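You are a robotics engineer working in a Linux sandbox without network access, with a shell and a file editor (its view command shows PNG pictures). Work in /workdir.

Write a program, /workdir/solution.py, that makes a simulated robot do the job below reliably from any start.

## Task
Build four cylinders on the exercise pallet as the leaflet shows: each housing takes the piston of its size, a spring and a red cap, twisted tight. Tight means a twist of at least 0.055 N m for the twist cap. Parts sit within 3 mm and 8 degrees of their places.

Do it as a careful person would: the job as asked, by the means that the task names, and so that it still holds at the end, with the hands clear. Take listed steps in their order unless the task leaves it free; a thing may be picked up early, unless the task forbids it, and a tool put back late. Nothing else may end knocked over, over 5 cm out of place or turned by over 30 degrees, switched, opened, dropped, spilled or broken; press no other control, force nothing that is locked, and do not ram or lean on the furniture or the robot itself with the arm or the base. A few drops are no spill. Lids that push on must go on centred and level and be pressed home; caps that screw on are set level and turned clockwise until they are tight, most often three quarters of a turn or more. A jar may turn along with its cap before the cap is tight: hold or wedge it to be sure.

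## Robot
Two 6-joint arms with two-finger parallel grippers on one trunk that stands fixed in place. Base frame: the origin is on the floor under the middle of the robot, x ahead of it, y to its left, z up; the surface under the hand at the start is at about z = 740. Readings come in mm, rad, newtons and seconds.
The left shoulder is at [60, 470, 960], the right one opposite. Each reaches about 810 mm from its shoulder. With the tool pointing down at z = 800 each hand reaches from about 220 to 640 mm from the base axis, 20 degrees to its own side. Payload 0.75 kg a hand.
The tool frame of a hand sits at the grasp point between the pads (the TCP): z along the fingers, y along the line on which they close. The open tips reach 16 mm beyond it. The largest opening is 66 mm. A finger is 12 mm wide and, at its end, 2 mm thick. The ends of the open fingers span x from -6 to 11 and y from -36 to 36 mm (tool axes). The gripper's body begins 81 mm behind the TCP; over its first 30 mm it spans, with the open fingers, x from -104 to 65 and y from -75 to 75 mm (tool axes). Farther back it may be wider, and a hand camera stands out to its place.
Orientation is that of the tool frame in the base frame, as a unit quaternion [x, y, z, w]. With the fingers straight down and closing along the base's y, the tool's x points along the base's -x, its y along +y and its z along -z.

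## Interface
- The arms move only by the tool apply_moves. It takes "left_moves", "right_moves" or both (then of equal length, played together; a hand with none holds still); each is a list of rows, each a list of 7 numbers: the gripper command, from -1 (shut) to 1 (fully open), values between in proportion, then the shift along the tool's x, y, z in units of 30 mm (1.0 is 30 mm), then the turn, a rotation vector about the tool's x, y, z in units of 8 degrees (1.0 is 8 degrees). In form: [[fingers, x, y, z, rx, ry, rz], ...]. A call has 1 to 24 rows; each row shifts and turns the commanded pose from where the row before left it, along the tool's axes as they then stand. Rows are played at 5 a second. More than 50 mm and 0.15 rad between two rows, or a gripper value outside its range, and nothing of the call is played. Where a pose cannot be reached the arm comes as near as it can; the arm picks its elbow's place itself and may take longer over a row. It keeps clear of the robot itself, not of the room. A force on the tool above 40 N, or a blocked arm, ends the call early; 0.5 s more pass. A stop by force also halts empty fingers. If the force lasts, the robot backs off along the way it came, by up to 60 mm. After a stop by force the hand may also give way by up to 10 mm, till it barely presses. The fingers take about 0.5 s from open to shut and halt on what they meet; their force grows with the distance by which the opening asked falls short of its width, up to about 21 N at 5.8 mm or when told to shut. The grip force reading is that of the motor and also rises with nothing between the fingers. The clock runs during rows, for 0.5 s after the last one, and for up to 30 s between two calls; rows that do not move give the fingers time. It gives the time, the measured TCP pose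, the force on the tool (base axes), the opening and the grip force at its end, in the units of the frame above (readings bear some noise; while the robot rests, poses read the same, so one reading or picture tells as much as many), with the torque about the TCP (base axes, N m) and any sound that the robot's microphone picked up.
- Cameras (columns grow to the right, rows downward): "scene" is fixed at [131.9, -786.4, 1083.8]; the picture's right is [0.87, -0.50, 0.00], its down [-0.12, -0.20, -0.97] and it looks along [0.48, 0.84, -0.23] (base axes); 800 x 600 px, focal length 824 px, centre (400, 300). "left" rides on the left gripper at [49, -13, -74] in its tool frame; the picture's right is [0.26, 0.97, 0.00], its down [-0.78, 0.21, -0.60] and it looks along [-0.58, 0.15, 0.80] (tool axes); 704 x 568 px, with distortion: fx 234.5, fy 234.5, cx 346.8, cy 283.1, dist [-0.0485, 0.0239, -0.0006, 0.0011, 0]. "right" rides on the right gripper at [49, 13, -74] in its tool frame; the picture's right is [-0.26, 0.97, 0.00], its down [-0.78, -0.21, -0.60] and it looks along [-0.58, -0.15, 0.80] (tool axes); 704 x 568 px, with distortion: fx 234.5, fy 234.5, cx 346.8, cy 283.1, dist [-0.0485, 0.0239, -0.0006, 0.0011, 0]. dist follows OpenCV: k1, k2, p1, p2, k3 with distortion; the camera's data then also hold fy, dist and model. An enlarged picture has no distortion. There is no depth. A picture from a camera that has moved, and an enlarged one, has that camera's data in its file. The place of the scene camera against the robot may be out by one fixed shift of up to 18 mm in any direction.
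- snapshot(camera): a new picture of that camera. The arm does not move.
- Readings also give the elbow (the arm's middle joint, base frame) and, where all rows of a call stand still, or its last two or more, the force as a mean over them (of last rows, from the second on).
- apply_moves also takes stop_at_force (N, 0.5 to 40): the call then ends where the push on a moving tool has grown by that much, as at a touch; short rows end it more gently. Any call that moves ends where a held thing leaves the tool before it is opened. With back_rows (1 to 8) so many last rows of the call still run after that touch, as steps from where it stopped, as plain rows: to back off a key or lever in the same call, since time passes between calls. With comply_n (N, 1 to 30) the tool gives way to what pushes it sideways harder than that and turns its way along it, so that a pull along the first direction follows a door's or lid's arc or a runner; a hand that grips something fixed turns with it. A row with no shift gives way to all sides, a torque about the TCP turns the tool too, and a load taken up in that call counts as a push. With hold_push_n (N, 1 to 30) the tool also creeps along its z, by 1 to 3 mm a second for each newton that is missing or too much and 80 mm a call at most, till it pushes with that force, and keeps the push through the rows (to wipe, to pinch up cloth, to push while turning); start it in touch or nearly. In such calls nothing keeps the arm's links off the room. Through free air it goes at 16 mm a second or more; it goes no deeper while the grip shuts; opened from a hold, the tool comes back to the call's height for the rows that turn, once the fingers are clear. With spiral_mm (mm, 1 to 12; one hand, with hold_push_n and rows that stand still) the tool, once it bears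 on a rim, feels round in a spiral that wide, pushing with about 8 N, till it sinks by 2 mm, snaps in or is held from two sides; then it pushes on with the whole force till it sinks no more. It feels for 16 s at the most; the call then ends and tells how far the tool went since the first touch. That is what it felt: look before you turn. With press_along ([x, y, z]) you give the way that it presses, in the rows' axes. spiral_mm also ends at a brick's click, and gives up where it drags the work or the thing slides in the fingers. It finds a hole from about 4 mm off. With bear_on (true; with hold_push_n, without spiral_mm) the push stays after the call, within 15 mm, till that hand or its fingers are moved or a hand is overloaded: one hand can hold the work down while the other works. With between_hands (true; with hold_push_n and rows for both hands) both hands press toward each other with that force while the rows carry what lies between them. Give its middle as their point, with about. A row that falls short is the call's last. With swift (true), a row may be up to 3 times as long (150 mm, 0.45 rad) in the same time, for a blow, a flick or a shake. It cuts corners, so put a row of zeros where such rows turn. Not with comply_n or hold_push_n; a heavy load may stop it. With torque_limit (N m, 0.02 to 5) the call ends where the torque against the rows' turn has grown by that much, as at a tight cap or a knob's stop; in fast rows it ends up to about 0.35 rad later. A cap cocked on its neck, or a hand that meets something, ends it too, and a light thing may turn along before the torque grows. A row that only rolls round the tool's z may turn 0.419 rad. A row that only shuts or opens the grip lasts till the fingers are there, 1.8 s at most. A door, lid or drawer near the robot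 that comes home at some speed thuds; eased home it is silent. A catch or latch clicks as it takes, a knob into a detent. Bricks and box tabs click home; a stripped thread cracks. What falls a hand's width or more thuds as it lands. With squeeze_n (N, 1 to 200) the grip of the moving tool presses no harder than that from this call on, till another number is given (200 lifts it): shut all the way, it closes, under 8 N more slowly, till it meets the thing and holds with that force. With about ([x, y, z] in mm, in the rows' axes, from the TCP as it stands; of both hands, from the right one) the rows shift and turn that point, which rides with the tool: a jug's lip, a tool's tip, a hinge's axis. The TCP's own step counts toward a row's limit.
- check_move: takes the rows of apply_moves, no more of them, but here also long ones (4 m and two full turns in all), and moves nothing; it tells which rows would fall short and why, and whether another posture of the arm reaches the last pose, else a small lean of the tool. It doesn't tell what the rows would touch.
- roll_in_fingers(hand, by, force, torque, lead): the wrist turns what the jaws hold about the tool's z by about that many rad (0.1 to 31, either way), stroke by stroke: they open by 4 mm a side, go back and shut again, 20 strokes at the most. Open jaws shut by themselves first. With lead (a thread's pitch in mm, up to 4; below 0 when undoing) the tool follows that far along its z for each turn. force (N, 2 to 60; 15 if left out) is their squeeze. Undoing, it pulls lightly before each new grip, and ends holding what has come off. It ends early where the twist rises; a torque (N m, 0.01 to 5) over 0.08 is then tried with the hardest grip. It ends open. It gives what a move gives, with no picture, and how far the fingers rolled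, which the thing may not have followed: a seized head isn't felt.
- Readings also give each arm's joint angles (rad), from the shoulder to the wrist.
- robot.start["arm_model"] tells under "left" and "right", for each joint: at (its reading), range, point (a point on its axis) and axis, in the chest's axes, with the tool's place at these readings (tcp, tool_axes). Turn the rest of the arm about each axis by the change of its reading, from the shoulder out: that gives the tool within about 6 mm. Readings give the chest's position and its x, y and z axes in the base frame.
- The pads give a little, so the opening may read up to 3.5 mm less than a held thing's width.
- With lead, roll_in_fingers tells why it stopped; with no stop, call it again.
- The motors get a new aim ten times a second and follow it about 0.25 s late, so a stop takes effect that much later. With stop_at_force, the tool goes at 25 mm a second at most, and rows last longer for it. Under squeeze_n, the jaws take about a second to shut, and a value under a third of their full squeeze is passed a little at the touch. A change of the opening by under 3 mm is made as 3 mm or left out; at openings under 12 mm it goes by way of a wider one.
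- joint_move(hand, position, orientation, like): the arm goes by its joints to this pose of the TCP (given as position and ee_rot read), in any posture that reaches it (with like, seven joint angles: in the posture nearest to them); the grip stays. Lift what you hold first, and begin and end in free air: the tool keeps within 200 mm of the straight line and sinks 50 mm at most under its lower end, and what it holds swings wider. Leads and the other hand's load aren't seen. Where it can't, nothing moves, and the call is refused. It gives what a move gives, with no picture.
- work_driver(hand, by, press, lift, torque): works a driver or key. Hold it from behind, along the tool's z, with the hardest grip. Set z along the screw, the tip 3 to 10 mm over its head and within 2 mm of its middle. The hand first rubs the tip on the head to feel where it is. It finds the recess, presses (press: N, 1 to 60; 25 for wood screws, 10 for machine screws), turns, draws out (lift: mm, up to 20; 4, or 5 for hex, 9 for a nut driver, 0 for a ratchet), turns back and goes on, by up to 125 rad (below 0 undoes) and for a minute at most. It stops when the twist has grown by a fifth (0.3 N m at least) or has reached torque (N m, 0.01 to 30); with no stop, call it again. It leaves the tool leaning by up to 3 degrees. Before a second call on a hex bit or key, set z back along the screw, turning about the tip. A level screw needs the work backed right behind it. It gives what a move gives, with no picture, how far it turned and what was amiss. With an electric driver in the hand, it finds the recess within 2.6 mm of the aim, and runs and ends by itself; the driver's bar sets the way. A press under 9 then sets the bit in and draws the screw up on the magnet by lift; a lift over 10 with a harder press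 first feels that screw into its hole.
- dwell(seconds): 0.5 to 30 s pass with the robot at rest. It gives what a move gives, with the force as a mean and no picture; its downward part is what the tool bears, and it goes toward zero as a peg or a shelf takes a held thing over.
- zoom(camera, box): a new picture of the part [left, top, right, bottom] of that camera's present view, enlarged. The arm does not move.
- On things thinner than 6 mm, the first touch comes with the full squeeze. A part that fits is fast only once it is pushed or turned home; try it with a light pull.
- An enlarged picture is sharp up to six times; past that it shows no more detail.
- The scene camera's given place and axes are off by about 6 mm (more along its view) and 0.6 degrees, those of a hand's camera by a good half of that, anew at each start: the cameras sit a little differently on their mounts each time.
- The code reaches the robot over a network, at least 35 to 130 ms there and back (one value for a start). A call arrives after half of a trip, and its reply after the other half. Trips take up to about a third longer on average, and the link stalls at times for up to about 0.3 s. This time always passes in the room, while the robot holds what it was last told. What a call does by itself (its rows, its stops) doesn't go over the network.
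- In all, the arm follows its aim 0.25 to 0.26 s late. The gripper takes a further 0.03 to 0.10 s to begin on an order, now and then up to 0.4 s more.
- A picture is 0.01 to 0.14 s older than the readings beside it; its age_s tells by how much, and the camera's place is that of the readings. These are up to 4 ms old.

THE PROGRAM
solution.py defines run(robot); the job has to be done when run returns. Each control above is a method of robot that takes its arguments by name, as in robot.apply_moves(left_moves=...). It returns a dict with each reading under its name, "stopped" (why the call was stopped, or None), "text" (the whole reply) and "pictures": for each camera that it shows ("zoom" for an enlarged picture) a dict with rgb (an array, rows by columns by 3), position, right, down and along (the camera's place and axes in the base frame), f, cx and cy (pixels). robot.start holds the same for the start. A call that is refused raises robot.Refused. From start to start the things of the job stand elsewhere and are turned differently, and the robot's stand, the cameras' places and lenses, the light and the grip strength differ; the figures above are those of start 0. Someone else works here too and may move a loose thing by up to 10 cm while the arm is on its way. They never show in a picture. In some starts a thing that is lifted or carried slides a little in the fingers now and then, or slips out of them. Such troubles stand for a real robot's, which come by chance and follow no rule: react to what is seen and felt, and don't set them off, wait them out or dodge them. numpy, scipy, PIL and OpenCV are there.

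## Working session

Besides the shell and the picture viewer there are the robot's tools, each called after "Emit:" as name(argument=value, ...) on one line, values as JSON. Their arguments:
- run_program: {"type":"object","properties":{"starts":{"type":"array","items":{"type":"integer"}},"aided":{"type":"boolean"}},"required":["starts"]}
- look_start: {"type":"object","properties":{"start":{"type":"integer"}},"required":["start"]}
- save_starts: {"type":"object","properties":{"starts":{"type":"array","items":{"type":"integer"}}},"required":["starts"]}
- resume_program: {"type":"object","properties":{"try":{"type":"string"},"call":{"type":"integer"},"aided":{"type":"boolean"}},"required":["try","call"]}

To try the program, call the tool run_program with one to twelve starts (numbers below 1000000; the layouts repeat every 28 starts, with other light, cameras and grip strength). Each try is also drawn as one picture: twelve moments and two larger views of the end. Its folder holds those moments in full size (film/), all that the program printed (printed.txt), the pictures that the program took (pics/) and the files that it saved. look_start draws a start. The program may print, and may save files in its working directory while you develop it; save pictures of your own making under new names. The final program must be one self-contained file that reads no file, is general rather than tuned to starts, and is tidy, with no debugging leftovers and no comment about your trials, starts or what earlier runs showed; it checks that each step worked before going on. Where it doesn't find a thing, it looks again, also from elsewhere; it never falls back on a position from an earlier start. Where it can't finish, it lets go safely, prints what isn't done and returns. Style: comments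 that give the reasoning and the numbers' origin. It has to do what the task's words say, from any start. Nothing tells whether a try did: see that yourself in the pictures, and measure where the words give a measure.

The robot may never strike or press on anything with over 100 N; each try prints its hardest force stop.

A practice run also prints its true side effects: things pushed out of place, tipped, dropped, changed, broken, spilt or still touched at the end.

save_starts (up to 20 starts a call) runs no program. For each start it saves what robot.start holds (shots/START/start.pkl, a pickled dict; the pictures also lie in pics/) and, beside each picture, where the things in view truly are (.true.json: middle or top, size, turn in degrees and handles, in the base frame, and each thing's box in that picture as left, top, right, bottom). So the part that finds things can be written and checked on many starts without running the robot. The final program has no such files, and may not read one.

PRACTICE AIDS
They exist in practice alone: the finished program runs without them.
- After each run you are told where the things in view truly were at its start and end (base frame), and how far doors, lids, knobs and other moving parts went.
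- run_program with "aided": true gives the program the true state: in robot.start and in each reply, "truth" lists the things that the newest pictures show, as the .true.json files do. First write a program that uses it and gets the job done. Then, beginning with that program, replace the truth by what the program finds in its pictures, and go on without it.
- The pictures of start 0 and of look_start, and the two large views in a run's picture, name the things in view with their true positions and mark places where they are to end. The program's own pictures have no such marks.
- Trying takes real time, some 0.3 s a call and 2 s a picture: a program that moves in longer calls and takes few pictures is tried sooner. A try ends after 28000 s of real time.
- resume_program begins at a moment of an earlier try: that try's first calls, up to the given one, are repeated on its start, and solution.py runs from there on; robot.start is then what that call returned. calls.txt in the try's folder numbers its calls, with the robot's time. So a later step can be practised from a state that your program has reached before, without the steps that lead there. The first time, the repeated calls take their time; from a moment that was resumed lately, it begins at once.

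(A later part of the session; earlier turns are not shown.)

```bash
cd /workdir && wc -l src/*.py && cat src/a_base.py src/c_parts.py
```

```text
  115 src/a_base.py
  310 src/b_vision.py
  153 src/c_parts.py
  273 src/d_arm.py
   65 src/e_room.py
  125 src/f_finding.py
  133 src/g_calibration.py
  201 src/h_planning.py
  526 src/i_job.py
 1901 total
import itertools
from contextlib import suppress
from dataclasses import dataclass
from functools import cache
from operator import itemgetter

import cv2
import numpy as np
from numpy.lib.stride_tricks import sliding_window_view
from scipy.optimize import least_squares
from scipy.spatial import ConvexHull
from scipy.spatial.transform import Rotation

# ---------------------------------------------------------------- geometry

UP = np.array([0.0, 0.0, 1.0])
DEG = np.pi / 180
norm = np.linalg.norm
SCORE = itemgetter(0)  # fits and options are tuples that begin with their score or cost


def unit(v):
    v = np.asarray(v, float)
    return v / np.maximum(norm(v, axis=-1, keepdims=True), 1e-12)


def rot(v):
    """The rotation matrix of a rotation vector."""
    return cv2.Rodrigues(np.asarray(v, float))[0]


def rotvec(R):
    return Rotation.from_matrix(R).as_rotvec()


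def angle(a, b):
    return np.arccos(np.clip(unit(a) @ unit(b), -1, 1))


def swing(a, b):
    """The least rotation that takes direction a to direction b."""
    return rot(unit(np.cross(a, b)) * angle(a, b))


def pose(R=np.eye(3), p=(0, 0, 0)):
    T = np.eye(4)
    T[:3, :3], T[:3, 3] = R, p
    return T


def inv(T):
    return pose(T[:3, :3].T, -T[:3, :3].T @ T[:3, 3])


def apply(T, P):
    return np.asarray(P, float) @ T[:3, :3].T + T[:3, 3]


def shifted(T, d):
    return pose(T[:3, :3], T[:3, 3] + d)


def turned(T, R, about):
    return pose(R @ T[:3, :3], about + R @ (T[:3, 3] - about))


def level(az):
    return np.array([np.cos(az), np.sin(az), 0.0])


def between(A, B, t):
    """The pose a share t of the way from A to B."""
    return pose(A[:3, :3] @ rot(t * rotvec(A[:3, :3].T @ B[:3, :3])), A[:3, 3] + t * (B[:3, 3] - A[:3, 3]))


def apart(A, B):
    """The distance and the angle between two poses."""
    return norm(A[:3, 3] - B[:3, 3]), norm(rotvec(A[:3, :3].T @ B[:3, :3]))


# DEV-BEGIN
np.set_printoptions(precision=1, suppress=True, linewidth=200)
SHOWN = [0]
QUIET = [False]
ROBOT = [None]


def note(*a):
    with open("log.txt", "a") as f:
        print("#%d" % getattr(ROBOT[0], "n", 0), *[("%.2f" % x if isinstance(x, (float, np.floating)) else x) for x in a], file=f)


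def show(v, items, name, extra=None):
    if QUIET[0]:
        return
    im = v.rgb[:, :, ::-1].copy()
    for S, T in items:
        for u in v.outline(S, T)[1][::2]:
            cv2.circle(im, tuple(np.round(u * 16).astype(int)), 14, (255, 0, 255), -1, cv2.LINE_AA, 4)
    n = getattr(ROBOT[0], "n", 0)
    cv2.imwrite(f"x{n:04d}_{name.replace(' ', '_')}.jpg", im, [cv2.IMWRITE_JPEG_QUALITY, 80])
    import pickle
    if KEEP[0]:
        np.savez(f"x{n:04d}_{name}", png=cv2.imencode(".png", v.rgb)[1], f=v.f, centre=v.centre, camera=v.camera, table=v.table,
                 rest=np.frombuffer(pickle.dumps(([(NAME(S), T) for S, T in v.covers], [(NAME(S), T) for S, T in items], extra)), np.uint8))


KEEP = [True]
NAMES = {}


def NAME(S):
    return NAMES.get(id(S)) or getattr(S, 'width', None)

# DEV-END
from b_vision import *  # DEV
# ---------------------------------------------------------------- the things
# All sizes are in mm and were measured by fitting outlines to enlarged pictures.

TABLE, BOARD, PLATE, POCKET = 740.0, 748.0, 792.7, 3.85
CLEAR = 0.55  # true fits find a larger share of a part's edges than this, false ones a smaller
POCKETS = {"far left": (56, 34.1), "far right": (56, -34.1), "near left": (-56, 34.1), "near right": (-56, -34.1)}


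class Pallet:
    """The top plate, seen from its middle: pockets, centre hole, outline, label."""
    freedom, colour = 6, None

    def __init__(self):
        E = [ring(2.75, 0, 1, step=0.7)]
        for c in POCKETS.values():
            E += [ring(21.75, 0, -1, c, 4), ring(20.7, 0, 1, c)]
        L, W, cut = 83.1, 57.2, 11
        C = [(L, W - cut, 0), (L - cut, W, 0), (cut - L, W, 0), (-L, W - cut, 0)]
        C += [(-x, -y, 0) for x, y, _ in C]
        E += [stroke(a, b, step=2.5) for a, b in zip(C, C[1:] + C[:1])]
        C = np.array([(-22.65, -57.1, 0), (28, -57.1, 0), (28, -41.1, 0), (-22.65, -41.1, 0)])
        E += [stroke(a, b, np.cross(UP, unit(b - a))) for a, b in zip(C, np.roll(C, -1, 0))]
        self.top = np.concatenate(E)
        self.floors = [(ring(20.6, -POCKET, 0, c), c) for c in POCKETS.values()]

    def edges(self, eye):
        E = [self.top]
        for F, c in self.floors:
            d = eye - F[:, :3]
            E.append(F[norm(F[:, :2] - d[:, :2] * F[:, 2:3] / d[:, 2:] - c, axis=1) < 20.2])
        return np.concatenate(E)


@dataclass(eq=False)
class Kind:
    name: str
    shape: object
    hull: list  # cylinders (r, z0, z1) that enclose it
    tilts: tuple  # the ways it can rest: (degrees, number of directions)
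    spot: float  # the radius of the patch of colour that it makes from above
    grain: float  # the step in which it is sought in a picture
    grip: float  # the height on its axis at which the fingertips take it
    past: float  # how far they reach past the axis
    width: float  # what lies between them then
    short: float  # how far short of its place it comes down
    dip: float  # the angle by which it is tipped then: its far edge low, or below 0 its near edge
    # Heights of its foot over the pocket's floor:
    mouth: float  # as it begins to go in
    safe: float  # from which it may be let go
    goal: float  # to which the fingers take it
    seat: float  # when it is home
    hover: float = 1.6  # how far over the mouth it is lined up; more if the piston's rod stands in its way
    beyond: float = 1.5  # how far past its place it is led while it rests on the mouth
    firm: float = 1.5  # the push, in mm of the hand's lag, at which it goes no further
    aside: float = 0.0  # how far a leaning hand keeps its lower corners back, for a thin part
    squeeze: float = 200
    odds: float = 1.0  # what a fit of its underside is worth: a bare disc fits anything round, many rings only themselves
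    rights: int = 18  # the tilt in degrees from which it still falls onto its foot
    makeshifts: tuple = ()  # other grips on it as it lies: (height on its axis, width, degrees from crosswise)

    def __post_init__(self):
        self.middle = UP * self.shape.height / 2
        self.skin = np.concatenate([ring(r, z, step=6)[:, :3] for r, z0, z1 in self.hull for z in (z0, z1)])
        self.body = np.concatenate([ring(0.8 * r, z, step=r / 3)[:, :3] for r, z0, z1 in self.hull for z in np.arange(z0 + 1, z1, 3)])
        self.bulk = Convex(self.skin + 1.5 * unit(self.skin - self.middle))


def housing(colour, bore):
    shape = Turned(colour, [(17.35, 20, 0.65, 24.15), (17.35, 19.4, 0, 25), (bore, 12.3, 0, 24), (0, 20, 0.65, 4)],
                   [(20, 0.65, 0), (20, 24.15, 0), (19.4, 25, 0), (17.35, 25, 1), (12.3, 24, -1), (bore, 24, 1)],
                   [(20, 0.65, 24.15)], 1.5)
    return Kind(colour + " housing", shape, [(20, 0, 25)], ((0, 1), (180, 1), (20, 8), (90, 12)), spot=18, grain=1.0,
                grip=15, past=2, width=40, short=2.8, dip=4 * DEG, mouth=POCKET, safe=2.95, goal=1.4, seat=0, odds=0.6)


def piston(colour, r, dip):
    shape = Turned(colour, [(0, r, 0.5, 3.95), (0, 4.27, 0, 23.8), (0, 3.7, 0, 24.4)],
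                   [(r, 0.5, 0), (r, 3.95, 0), (4.27, 23.8, 0), (3.7, 24.4, 0), (1.9, 24.4, 1), (4.27, 3.95, 0)],
                   [(r, 0.5, 3.95), (4.27, 3.95, 23.8)], 0.9)
    return Kind(colour + " piston", shape, [(r, 0, 4), (4.3, 4, 24.4)], ((0, 1), (27, 10), (102, 30)), spot=6, grain=0.7,
                grip=17, past=2, width=8.5, short=2.8, dip=dip * DEG, mouth=24, safe=19, goal=14.5, seat=2.95,
                makeshifts=((2.2, 2 * r, 0), (12.2, 25, 90)))


PALLET = Pallet()
GREEN, YELLOW, SILVER = housing("green", 10.8), housing("yellow", 10.8), housing("silver", 8.5)
BLUE, BRASS = piston("blue", 9.75, 7), piston("brass", 7.8, 4)  # the brass one has less play, and wedges if tipped far
ROD_ENDS = {kind: Turned(kind.shape.colour, [(0, 4.27, 0, 23.8), (0, 3.7, 0, 24.4)],
                         [(4.27, 23.8, 0), (3.7, 24.4, 0), (1.9, 24.4, 1)], [(4.27, 22, 23.8)], 0.4) for kind in (BLUE, BRASS)}
SPRING = Kind("black spring", Coil(), [(7, 0, 17.45)], ((0, 1), (90, 19)), spot=6, grain=0.5,
              grip=11.5, past=2, width=14, short=0.8, dip=-8 * DEG, mouth=26.4, safe=23.8, goal=20.5, seat=6.4,
              hover=2.4, beyond=0.8, squeeze=8, makeshifts=((8.7, 18, 0), (8.7, 19, 90)))
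CAP = Kind("red cap", Turned("red", [(4.9, 20, 4.4, 7.2), (5.2, 19.2, 4.4, 8), (13.2, 14.6, -0.3, 7.2), (4.9, 7.5, 2.2, 7.2)],
                             [(20, 4.4, 0), (20, 7.2, 0), (4.9, 7.4, 1), (14.6, -0.3, 0), (13.2, -0.3, 0), (7.5, 2.2, 0)],
                             [(20, 4.4, 7.2)], 1.5),
           [(15, 0, 4.4), (20, 4.4, 8)], ((0, 1), (180, 1), (18, 6)), spot=18, grain=1.0,
           grip=4.5, past=0, width=40, short=2.8, dip=2 * DEG, mouth=25.4, safe=24.7, goal=22.6, seat=21.95,
           hover=2.9, beyond=1, firm=2.2, aside=2.3, odds=1.35, rights=84)
KINDS = GREEN, YELLOW, SILVER, CAP, BLUE, BRASS, SPRING  # the large ones first

# What the leaflet shows in each pocket, in the order of its steps. The far
# pockets come first, so that no hand has to reach over a part just set in.
LEAFLET = {"far left": (SILVER, BRASS, SPRING, CAP), "far right": (YELLOW, BLUE, SPRING, CAP),
           "near left": (GREEN, BLUE, SPRING, CAP), "near right": (GREEN, BLUE, SPRING, CAP)}


def tipped(T, mid, tilts):
    """T, tipped about its point mid by each (degrees, number of directions)."""
    return [turned(T, rot(T[:3, :3] @ level(2 * np.pi * k / n) * t * DEG), apply(T, mid))
            for t, n in tilts for k in range(n)]


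def outside(flat, height):
    """The distance from a prism, given those from its wall and from its ends."""
    return np.hypot(np.maximum(flat, 0), np.maximum(height, 0)) + np.minimum(np.maximum(flat, height), 0)


class Part:
    def __init__(self, kind, T):
        self.kind, self.pose = kind, T
        self.gaps = None  # mm by mm round it, the distance from the board and the hoses

    @property
    def middle(self):
        return apply(self.pose, self.kind.middle)

    @property
    def lowest(self):
        return apply(self.pose, self.kind.skin)[:, 2].min()

    @property
    def lies(self):
        return abs(self.pose[2, 2]) < 0.5

    @property
    def flipped(self):
        return self.pose[2, 2] < -0.7 and self.kind is not SPRING

    def distance(self, P):
        Q = apply(inv(self.pose), P)
        r = np.hypot(Q[:, 0], Q[:, 1])
        return np.min([outside(r - R, np.maximum(z0 - Q[:, 2], Q[:, 2] - z1)) for R, z0, z1 in self.kind.hull])

    def headroom(self, P):
        """The least distance of these points from the low things round it.
        Off its map there may be a plug, 10 mm high, anywhere."""
        if self.gaps is None:
            return np.inf
        cell = np.round(P[:, :2] - self.middle[:2]).astype(int) + len(self.gaps) // 2
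        mapped = ((cell >= 0) & (cell < len(self.gaps))).all(1)
        flat = np.where(mapped, self.gaps[tuple(np.where(mapped, cell.T, 0))], -30)
        return outside(flat, P[:, 2] - np.where(mapped, BOARD, TABLE + 10)).min()
```

```bash
cd /workdir && cat src/i_job.py
```

```text
from h_planning import *  # DEV
# ---------------------------------------------------------------- the job

SLIGHTLY = ((0, 1), (9, 6))  # the tilts tried on a part whose pose is roughly known
ANYHOW = tuple((tilt, round(16 * np.sin(tilt * DEG))) for tilt in range(20, 180, 20))  # on one that has fallen
TIGHT = 0.06  # N m, a little over the task's 0.055
EMPTY = 4.0  # shut fingers read less than this with nothing between them; on a rod they read 7
OVERHEAD = 757.0  # the height at which parts are sought from above: the middle of one on a board


class Job:
    def __init__(self, robot):
        self.arms = [Arm(robot, side) for side in ("left", "right")]
        self.arm = self.arms[0]  # the one at work; the other waits at home
        self.room = Room()
        self.blanks = []  # (kind, point, eye) of spots that a closer look did not bear out
        self.last_seen = {}  # where a part of each kind was before it went missing
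        self.twists = {pocket: [] for pocket in LEAFLET}  # what each stroke on its cap felt
        self.misses = 0  # how often the held part has failed to go in

    # ------------------------------------------------------------ getting about

    def by_turn(self):
        """The arms, the one at work first."""
        return sorted(self.arms, key=lambda arm: arm is not self.arm)

    def travel(self, arm, H):
        """Take the hand to H over everything that is known or may be in the way."""
        if arm is not self.arm:
            self.travel(self.arm, self.arm.home)
            self.arm = arm
        P = hand_points(round(arm.opening if arm.held is None else arm.span))
        if arm.held:
            P = np.r_[P, apply(arm.held.pose, arm.held.kind.skin)]
        ends = [apply(T, P) for T in (arm.hand, H)]
        need = min(15, *map(self.room.clearance, ends)) - 1

        def clear(Q):
            # A part not yet seen may stand up to 785 high, so the hand climbs away from both ends.
            least = min(800, *(E[:, 2].min() + 0.4 * norm(Q[0, :2] - E[0, :2]) for E in ends))
            return Q[:, 2].min() > least - 3 and self.room.clearance(Q) > need

        for lift in (0, 0.05, 0.1, 0.15, 0.22, 0.3):
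            path = arm.arc(arm.joints(H), lift)
            if all(clear(apply(arm.hand_at(q), P)) for q in path):
                break
        note("  travel", arm.side, H[:3, 3], "lift", lift, "rows", len(path), "q", arm.joints(H))  # DEV
        arm.follow(path)

    def recover(self):
        """After a mishap: keep what the fingers still hold, and get clear."""
        arm = self.arm
        if arm.held and (arm.width < EMPTY or "left the tool" in str(arm.reply["stopped"])):
            self.last_seen[arm.held.kind] = arm.load.middle
            arm.held = None
        if arm.held is None:
            arm.fingers(max(arm.opening, arm.width + 12))
        if arm.hand[2, 3] < 860:
            with suppress(Mishap):  # a joint may be at its end
                arm.rise(30)
        if arm.adrift:
            arm.anchor()

    # ------------------------------------------------------------ finding

    def missing(self):
        """The kinds of which some are still to be built in."""
        return {kind for pocket, kinds in LEAFLET.items() for kind in kinds[len(self.room.built[pocket]):]}

    def scan(self, point, wanted, least):
        """Look down on the table round a point and bring the list of loose parts
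        up to date. Spots count from the score least. Gives the wanted parts seen."""
        point, room = np.array([*point[:2], OVERHEAD]), self.room
        arm = self.arms[int(point[1] < room.pallet[1, 3])]
        if abs(point[1] - room.pallet[1, 3]) < 80 and point[0] < room.pallet[0, 3]:
            arm = self.arm
        H = viewpoint(arm, point - room.pallet[:3, 1] * max(0, 110 + apply(inv(room.pallet), point)[1] - WALL))
        if H is None:
            return []
        self.travel(arm, H)
        view = arm.look()
        ground, found = Ground(view, point, 120), []
        show(view, [], "scan")  # DEV

        def at_height(p, z):
            return view.eye + (p - view.eye) * (z - view.eye[2]) / (p[2] - view.eye[2])

        def makes(part, p):
            return norm(p - at_height(part.middle, OVERHEAD)) < 10

        for kind in [kind for kind in KINDS if kind in self.missing()]:
            spots = ground.spots(kind)
            old = [part for part in room.loose if part.kind is kind and ground.shows(at_height(part.middle, OVERHEAD), kind.spot + 10)]
            for part in old:
                if not any(makes(part, p) for _, p in spots) or (kind is wanted and norm((part.middle - point)[:2]) < 40):
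                    room.loose.remove(part)  # gone, or about to be taken and so measured anew
            for score, p in spots:
                view.covers = [(part.kind.bulk, part.pose) for part in room.parts if part.kind.spot >= kind.spot]
                if any(part.kind is kind and makes(part, p) for part in room.loose) or not view.shows(p[None])[0]:
                    continue
                looks = [eye for k, q, eye in self.blanks if k is kind and norm(p - q) < 8]
                blank = len(looks) > 2 or any(norm(eye - view.eye) < 45 for eye in looks)
                # Only a part that has strayed can lie on the pallet, or on one of the holder's steps.
                strayed = kind is wanted and kind in self.last_seen and norm((p - self.last_seen[kind])[:2]) < 150
                steps = [at_height(p, top + 8) for _, _, top in HOLDER[:0:-1]]
                place = next((q for q in steps if room.fixtures(q[None]) < 9), p)
                # Many things look like a spring from afar, so unwanted ones count only where they may be in the way.
                worth = score > least if kind is wanted else score > 0.6 and (kind is not SPRING or norm(p - point) < 60)
                if any(makes(part, p) for part in old) or (not blank and (strayed or (worth and room.fixtures(p[None]) > 4))):
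                    part = self.recognise(arm, kind, place)
                    if part:  # a piece of it may have been taken for a smaller part before
                        room.loose = [other for other in room.loose if part.distance(other.middle[None]) > 0] + [part]
                        found.append(part)
                    else:
                        self.blanks.append((kind, p, view.eye))
        return [part for part in found if part.kind is wanted and part in room.loose]

    def recognise(self, arm, kind, p):
        """The part that makes a spot at p, if an enlarged picture bears it out."""
        view = arm.look(p, 58)
        view.covers += self.room.covers()
        score, T = identify(view, kind, p, kind.tilts)
        if kind in self.last_seen:  # it may lean on anything
            score, T = likeliest(view, kind, [(score, T), identify(view, kind, p, ANYHOW)])
        part = Part(kind, T)
        note("  recognise", kind.name, score, part.middle, "tilt", angle(T[:3, 2], UP) / DEG, "low", part.lowest, "out", stands_out(view, part))  # DEV
        show(view, [(kind.shape, T)], "rec")  # DEV
        sunk = part.lowest < TABLE - 12 or self.room.fixtures(part.middle[None]) < -3
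        if score < CLEAR or not stands_out(view, part) or sunk or part.lowest > p[2] + 11:
            return None
        view.covers.append((kind.bulk, T))
        settled(part, view.eye, 0)
        part.gaps = Ground(view, np.array([*part.middle[:2], BOARD]), 45).gaps()
        return part

    def seek(self, kind):
        """A loose part of this kind, just measured."""
        room = self.room

        def around(p):  # it has been moved by 100 mm at the most, or has rolled
            return [p + [x, y, 0] for x, y in ((0, 0), (-80, 0), (0, 70), (0, -70), (70, 0))]

        def known():
            return sorted((part for part in room.loose if part.kind is kind), key=self.order)

        if kind in self.last_seen and not any(part.lowest > HOLDER[1][2] for part in known()):
            self.scan(self.last_seen[kind], kind, 0.6)  # it must not lie about unseen
        side = -1 if kind in (SPRING, CAP) else 1  # where its board is
        grid = [(x, side * y) for y in (220, 370, -220, -370, 480, -480) for x in (-50, 110)]
        grid += [(-170, y) for y in (0, 180, -180, 360, -360)] + [(140, 0)]
        for least in (0.6, 0.3):
            places = [apply(room.pallet, [x, y, 0]) for x, y in grid]
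            if kind in self.last_seen:
                places = around(self.last_seen[kind]) + sorted(places, key=lambda p: norm(p - self.last_seen[kind]))
            for _ in range(50):
                first = next(iter(known()), None)
                if first and first.lowest > PLATE - 10:  # it has only just been found on the pallet
                    return first
                if not first and not places:
                    break
                point = first.middle if first else places.pop(0)
                for part in self.scan(point, kind, least):
                    if norm((part.middle - point)[:2]) < 40:
                        return part
                if first:
                    note("  GONE", kind.name, point)  # DEV
                    room.loose = [part for part in room.loose if part is not first]
                    self.last_seen[kind] = point
                    places = around(point) + places
            self.blanks = []
        raise Unfinished(f"no {kind.name} was found")

    def order(self, part):
        """A part on the pallet comes first; then those that gave no trouble, and of them the one just set down or else the nearest."""
        return part.lowest < PLATE - 10, len(self.room.tried_on(part)), norm(part.middle - apply(self.room.pallet, [*STAGES[0], 0]))

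    def watch(self, arm, part, reach):
        """Measure a loose part from close by."""
        view = arm.look(part.middle, part.kind.shape.radius + reach + 14)
        view.covers += self.room.covers([part])
        score, T = sight(view, part.kind, part.pose, reach, SLIGHTLY, reach / 2)
        note("  watch", part.kind.name, score, "moved", apply(T, part.kind.middle) - part.middle, "tilt", angle(T[:3, 2], UP) / DEG, "low", Part(part.kind, T).lowest)  # DEV
        show(view, [(part.kind.shape, T)], "watch")  # DEV
        if score < 0.38:  # a piston seen end on shows few of its edges
            self.room.loose.remove(part)
            self.last_seen[part.kind] = part.middle
            raise Mishap(f"the {part.kind.name} is not where it was")
        part.pose = T
        settled(part, view.eye, 1.0)

    def measure_held(self, arm, sunk=False):
        """Measure how the part sits in the fingers. It can only slide, or swing about the line
        between them; as it mostly has done neither, another pose must fit clearly better. True if it shows."""
        part, kind = arm.held, arm.held.kind
        if arm.width < EMPTY:
            raise Mishap(f"the {kind.name} has slipped out")
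        view = arm.look(arm.load.middle, kind.shape.radius + 24)
        view.covers += self.room.covers()
        prior = arm.load.pose  # DEV
        score, T = view.find(kind.shape, [arm.load.pose], 2.5, 0.4)
        if sunk:  # with its foot hidden in the housing, the fit cannot tell its distance
            T = arm.load.pose
        if score < CLEAR:
            for a in (0,) if sunk else range(-60, 61, 20):
                other, S = sight(view, kind, turned(arm.load.pose, rot(arm.hand[:3, 1] * a * DEG), arm.hand[:3, 3]), 8, SLIGHTLY, 4)
                X = inv(arm.hand) @ S
                if other > max(score + 0.1, CLEAR) and abs(apply(X, kind.middle)[1]) < 1.5:
                    score, T = other, S
        X = inv(arm.hand) @ T
        note("  held", score, "slid", X[:3, 3] - part.pose[:3, 3], "swung", angle(X[:3, 2], part.pose[:3, 2]) / DEG, "pitch", angle(X[:3, 2], -UP) / DEG, "w", arm.width, "y", apply(X, UP * kind.grip)[1])  # DEV
        show(view, [(part.kind.shape, T)], "held", (prior, arm.hand))  # DEV
        if score > CLEAR - 0.05:
            part.pose = X
        return score > CLEAR / 2

    # ------------------------------------------------------------ taking and setting down

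    def take(self, part, pocket):
        kind = part.kind
        for _ in range(3):
            grasp = plan(self.room, self.arms, part, pocket)
            if grasp is None:
                self.room.tried.append(pose(p=part.middle))
                raise Mishap(f"no way to grasp the {kind.name}")
            arm, H, way = grasp.arm, grasp.hand, grasp.way
            note(" grasp", arm.side, "cost", grasp.cost, "lean", np.arccos(-H[2, 2]) / DEG, "pitch", angle(-H[:3, 2], part.pose[:3, 2]) / DEG, "way", way, "span", grasp.span, "open", grasp.opening)  # DEV
            self.room.tried.append(H)
            arm.opening = grasp.opening
            # The part is sure to show between the fingers only from straight behind the grasp.
            behind = shifted(H, 40 * H[:3, 2] / H[2, 2])
            self.travel(arm, behind if arm.reaches(behind) else shifted(H, -40 * way))
            middle, axis = part.middle, part.pose[:3, 2]
            self.watch(arm, part, 16)
            if angle(axis, part.pose[:3, 2]) < 9 * DEG:
                break
            self.room.tried.pop()
        H = turned(shifted(H, part.middle - middle), swing(axis, part.pose[:3, 2]), part.middle)
        if apart(arm.hand, shifted(H, -40 * way))[0] > 12:
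            arm.glide(shifted(H, -36 * way), 10)
        # Too low only brushes the table, but too high misses a lying part, or the rim of a cap on its head.
        lower, height = (3.5, 2.3) if part.flipped else (0.5, 1.2) if part.lies else (0, 1.2 if kind is CAP else 2.0)
        offset = H[:3, 3] - part.middle - lower * UP
        for _ in range(3):
            arm.home_in(pose(H[:3, :3], part.middle + offset), way, (2.0, 2.0, height))
            self.watch(arm, part, 5)
            miss = arm.hand[:3, 3] - part.middle - offset
            if norm(miss[:2]) < 2.8 and abs(miss[2]) < height + 0.5:
                break
        else:
            raise Mishap(f"the hand did not get to the {kind.name}")
        arm.fingers(0, kind.squeeze)
        note("  shut", "miss", miss, "w", arm.width)  # DEV
        X = inv(arm.hand) @ part.pose
        X[1, 3] -= apply(X, kind.middle)[1]  # the fingers have centred it
        if kind is SPRING and X[2, 2] > 0:  # its top is the end toward the hand
            X = X @ pose(about_y(np.pi), 2 * kind.middle)
        # The pads give by up to 3.5 mm; a makeshift grip may have any width.
        if not (-4.5 < arm.width - kind.width < 1.5 if grasp.span == kind.width else arm.width > EMPTY):
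            arm.opening = grasp.opening
            raise Mishap(f"the fingers did not close on the {kind.name}")
        arm.held, arm.span = Part(kind, X), grasp.span
        self.room.loose.remove(part)
        arm.rise(32)

    def release(self, arm):
        """Open the fingers and lift them off. Gives the part, where it was let go."""
        part = arm.load
        arm.held = None
        arm.fingers(arm.span + 14, part.kind.squeeze)
        arm.rise(28)
        return part

    def set_down(self, arm, pocket):
        H = way_down(self.room, self.arms, arm, pocket)
        if H is None:
            raise Unfinished(f"there is no place to set the {arm.held.kind.name} down")
        self.travel(arm, shifted(H, 25 * UP))
        self.measure_held(arm)
        arm.glide(shifted(arm.hand, UP * (TABLE + 7 - arm.load.lowest)), 4)
        lag = arm.lag
        while arm.load.lowest > TABLE + 0.6 and arm.lag < lag + 2:
            arm.shift(-UP * np.clip(arm.load.lowest - TABLE, 1, 2.5))
        note("  set down", arm.load.lowest - TABLE, "tilt", angle(arm.load.pose[:3, 2], UP) / DEG)  # DEV
        self.room.loose.append(self.release(arm))

    # ------------------------------------------------------------ building

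    def see_housing(self, arm, pocket, other):
        """The foot of the pocket's housing, as a picture from here has it: its 0.7 mm of play
        and the arm's remaining error, about as much, then cancel. The part other may hide some of it."""
        floor = self.room.floor(pocket)
        if not self.room.built[pocket]:
            return floor
        housing = self.room.built[pocket][0]
        view = arm.look(floor + 18 * UP, 40)
        view.covers += [(other.kind.bulk, other.pose)] + self.room.covers([housing])
        guesses = view.at_depths([pose(p=floor)], housing.kind.middle, (-2, 0, 2))
        score, T = view.find(housing.kind.shape, guesses, 3, 0.5, freedom=3)
        note("    housing", score, T[:3, 3] - floor, "n", len(view.last[0]))  # DEV
        show(view, [(housing.kind.shape, T)], "housing", housing.pose)  # DEV
        housing.pose = T if score > 0.45 and norm(T[:3, 3] - floor) < 3.5 else pose(p=floor)
        return housing.pose[:3, 3]

    def insert(self, arm, pocket, az):
        """Bring the held part in short of its place with one edge low. That edge dips
        in, and as the part moves on, the wall that it meets centres it. True if it is in."""
        kind, floor = arm.held.kind, self.room.floor(pocket)
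        way, bearing = arm.slant(floor), arm.bearing(floor)
        axes = about_z(bearing)  # outward, sideways, up
        drop = kind.hull[0][0] * np.sin(abs(kind.dip))  # of the low edge below the foot's middle
        entry = axes @ [-kind.short, -0.5, kind.mouth + drop + kind.hover]
        self.travel(arm, carrying(arm.held.pose, floor + entry - 22 * way, az, kind.dip, bearing))
        if not self.measure_held(arm):
            return False
        floor = self.see_housing(arm, pocket, arm.load)
        H = carrying(arm.held.pose, floor + entry, az, kind.dip, bearing)
        if not reaches_along(arm, H, way):
            return False  # the part has swung in the fingers
        arm.home_in(H, way, (1.0 if kind is SPRING else 1.4, 0.9, 1.2), arm.held.pose[:3, 3])

        def foot():
            return (arm.load.pose[:3, 3] - floor) @ axes

        # Each step goes only onward, so that no joint has to cross its band. The arm also
        # sticks for a step in free air, so a halt counts as a touch only at the mouth.
        lag, heights = arm.lag, []
        for _ in range(16):
            (x, y, z), push = foot(), arm.lag - lag
            heights.append(z)
            note("    lower", foot(), "push", push)  # DEV
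            resting = push > 1.3 and kind.mouth - drop - 0.3 < z < entry[2] - 1.3
            onward = resting and x < kind.beyond - 0.5
            if z < kind.goal + 0.4 or push > 5 or (z < kind.safe and push > kind.firm and not onward):
                break
            down = 0.3 if onward else np.clip(z - kind.goal, 1, 2)
            out = kind.beyond - x if resting else -x if z < kind.mouth + drop - 0.5 else 0
            arm.shift(axes @ [np.clip(out, 0.15 * down, 1.5), np.clip(-y - 0.3, 0, 0.6), -down])
        risen = max(0, foot()[2] - min(heights))  # once it is in, a push against the wall tips it up again
        self.measure_held(arm, sunk=kind.mouth - kind.safe > 2)
        note("  down", foot(), "spare", kind.safe - foot()[2] + risen, "tilt", arm.load.pose[:2, 2] @ axes[:2, :2] / DEG)  # DEV
        return foot()[2] - risen < kind.safe and norm(foot()[:2]) < 4

    def at_home(self, pocket):
        """Whether the picture shows the pocket's last part in its place."""
        arm, built, floor = self.arm, self.room.built[pocket], self.room.floor(pocket)
        part, kind = built[-1], built[-1].kind
        inside = kind in (SPRING, BLUE, BRASS)
        if inside:
            floor = self.see_housing(arm, pocket, part)
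        view = arm.look(part.middle, 40)
        view.covers += self.room.covers(built[1:] if inside else built)
        if inside:  # only the rod shows; if it stood too high, it would seem off centre
            rod = built[1].kind
            seat = pose(p=floor + UP * rod.seat)
            score, T = view.find(ROD_ENDS[rod], [seat], 10, 0.3, freedom=2)
            good = score > 0.35 and apart(T, seat)[0] < 2.3
            if kind is SPRING:
                good = good and coiled_round(view, T) and end_bare(view, rod, T)
            show(view, [(ROD_ENDS[rod], T)], "seated", seat)  # DEV
        else:
            seat = pose(p=floor + UP * kind.seat)
            score, T = sight(view, kind, seat, 5, ((0, 1), (6, 6)), 2)
            off = T[:3, 3] - seat[:3, 3]
            # Until it is pressed, a cap may ride 2 mm high on its spring.
            riding = 1.5 if kind is CAP and not self.twists[pocket] else 0
            good = score > 0.4 and norm(off[:2]) < 3.2 and -4 < off[2] < 1.8 + riding and angle(T[:3, 2], UP) < (2.5 + riding / 2) * DEG
            if good and kind is CAP:  # the fingertips will be aimed by it
                part.pose[:2, 3] = T[:2, 3]
            show(view, [(kind.shape, T)], "seated", seat)  # DEV
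        note(" seated?", kind.name, good, score, T[:3, 3] - seat[:3, 3], "tilt", angle(T[:3, 2], UP) / DEG)  # DEV
        return good

    def confirm(self, pocket):
        """Check on the pocket's last part, from two places if need be. If it is
        not home, it then counts as loose where it is seen, or else as missing."""
        room, floor = self.room, self.room.floor(pocket)
        if self.at_home(pocket):
            return True
        arm, H = lookout(room, self.by_turn(), pocket)
        arm.opening = 56
        self.travel(arm, H)
        if self.at_home(pocket):
            return True
        kind = room.built[pocket].pop().kind
        view = arm.look(floor + UP * (kind.mouth + 8), 50)
        view.covers += room.covers()
        score, T = likeliest(view, kind, [sight(view, kind, pose(p=floor + UP * z), 14, [tilt], 5)
                                          for tilt in SLIGHTLY + kind.tilts[1:] for z in (kind.mouth, (kind.mouth + kind.seat) / 2)])
        note(" astray", score, T[:3, 3] - floor, "tilt", angle(T[:3, 2], UP) / DEG)  # DEV
        show(view, [(kind.shape, T)], "astray")  # DEV
        if score > CLEAR - 0.1:
            room.loose.append(Part(kind, T))
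        else:
            self.last_seen[kind] = floor
        return False

    def turn_cap(self, pocket):
        """One stroke with both fingertips pressed on the cap's top. A grip on its rim would take the
        housing along; this way the housing is wedged against the pocket's floor. The twist is felt
        16 degrees into the stroke, where a fresh cap still runs free: its stop is at 45."""
        built = self.room.built[pocket]
        top = apply(built[-1].pose, UP * CAP.shape.height)
        arm, poses = strokes(self.room, self.by_turn(), pocket)
        way, arm.opening = arm.slant(top), SPREAD
        self.travel(arm, shifted(poses[0], -22 * way))
        if not self.confirm(pocket):
            return
        shift = (built[-1].middle - top) * [1, 1, 0]
        poses = [shifted(H, shift) for H in poses]
        arm.opening = SPREAD
        if apart(arm.hand, poses[0])[0] > 40:
            self.travel(arm, shifted(poses[0], -22 * way))
        arm.home_in(shifted(poses[0], 2.5 * UP), way, (1.5, 1.5, 2))
        arm.play([arm.bearing_down(poses[0], PRESS * t) for t in (0.1, 0.25, 0.5, 0.75, 1, 1)])
        aims, felt = [arm.bearing_down(H, PRESS, onward) for H, onward in zip(poses, poses[1:])], self.twists[pocket]
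        arm.play(aims[:4])
        felt.append(arm.twist(top + shift))
        note("  twist", arm.side, "lean", np.arccos(-poses[0][2, 2]) / DEG, "F", np.array(arm.reply[arm.side + "_force"]), np.array(felt) * 100)  # DEV
        if felt[-1] - felt[0] < TIGHT:  # at its stop, going on would only rub the cap
            arm.play(aims[4:])
        arm.play([arm.bearing_down(arm.hand, PRESS * t) for t in (0.5, 0)])
        arm.rise(22)

    def gain(self, pocket):
        """The twist that the cap has taken in each of the last two strokes, less the first one's, which is
        all the joints' friction. Pressed as they are, the fingertips give about 0.12 N m before they slide."""
        felt = self.twists[pocket]
        return min(felt[-2:]) - felt[0] if len(felt) >= 3 else 0.0

    def advance(self, pocket, step):
        """Do the next thing toward this step of the leaflet. True once it is done."""
        kind, built, arm = LEAFLET[pocket][step], self.room.built[pocket], self.arm
        if len(built) > step:
            if kind is CAP and self.gain(pocket) < TIGHT and len(self.twists[pocket]) < 6:
                self.turn_cap(pocket)
                return False
            if kind is CAP: note(" GAIN", self.gain(pocket) * 100, len(self.twists[pocket]))  # DEV
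            return self.confirm(pocket)
        self.twists[pocket] = []
        if arm.held is None:
            self.misses = 0
            self.take(self.seek(kind), pocket)
            return False
        route = arm.span == kind.width and way_in(self.room, arm, kind, arm.held.pose, pocket)
        if not route or self.misses >= 4:
            self.set_down(arm, pocket)
        elif self.insert(arm, pocket, route[1]):
            self.room.build_in(pocket, kind)
            self.release(arm)
        else:
            self.misses += 1
            arm.rise(25)
        return False

    def reconsider(self, pocket, step):
        """A part that was lost or nudged at its pocket may have fallen into place, so it is checked like one set in."""
        room, kind = self.room, LEAFLET[pocket][step]

        def near(p):
            return norm((p - room.floor(pocket))[:2]) < 35

        there = [part for part in room.loose if part.kind is kind and near(part.middle)]
        lost_there = kind in self.last_seen and near(self.last_seen[kind])
        if (there or lost_there) and self.arm.held is None and len(room.built[pocket]) == step:
            room.loose = [part for part in room.loose if part not in there]
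            room.build_in(pocket, kind)

    def carry_out(self, pocket, step):
        shaken, self.room.tried = False, []
        for _ in range(50):
            try:
                if shaken:
                    self.recover()
                    self.reconsider(pocket, step)
                    shaken = False
                if self.advance(pocket, step):
                    return
            except (Mishap, self.arm.robot.Refused) as mishap:
                note("MISHAP", mishap)  # DEV
                shaken = True
        raise Unfinished(f"the {LEAFLET[pocket][step].name} would not go into the {pocket} pocket")

    def work(self):
        if self.room.pallet is None:  # DEV
            self.room.pallet = calibrate(self.arms[::-1])  # DEV
        #FINAL self.room.pallet = calibrate(self.arms[::-1])
        for step, pocket in itertools.product(range(4), LEAFLET):
            if len(self.room.built[pocket]) > step:  # DEV
                continue  # DEV
            self.checkpoint(f"{step} {pocket}")  # DEV
            self.carry_out(pocket, step)
        self.checkpoint("end")  # DEV

    def leave(self):
        """Put down whatever is still held, and take the hand away."""
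        arm = self.arm
        for _ in range(3):
            with suppress(Mishap, Unfinished, arm.robot.Refused):
                if arm.held or arm.adrift:
                    self.recover()
                if arm.held:
                    self.set_down(arm, next(iter(LEAFLET)))
                if self.room.pallet is None:
                    return sweep(arm, arm.home)
                return self.travel(arm, arm.home)

    def report(self):
        for pocket, kinds in LEAFLET.items():
            lacking = [kind.name for kind in kinds[len(self.room.built[pocket]):]]
            if lacking:
                print(f"Not done: the {pocket} cylinder lacks its {', '.join(lacking)}.")
            elif self.gain(pocket) < TIGHT:
                print(f"Not sure: the {pocket} cap is on and was turned, but not felt to be tight.")
            else:
                print(f"The {pocket} cylinder is built; its cap took {self.gain(pocket):.2f} N m.")


def run(robot):
    job = Job(robot)
    try:
        job.work()
    except (Unfinished, Mishap, robot.Refused) as reason:
        print(f"Stopped: {reason}.")
    finally:
        job.leave()
        job.report()
```

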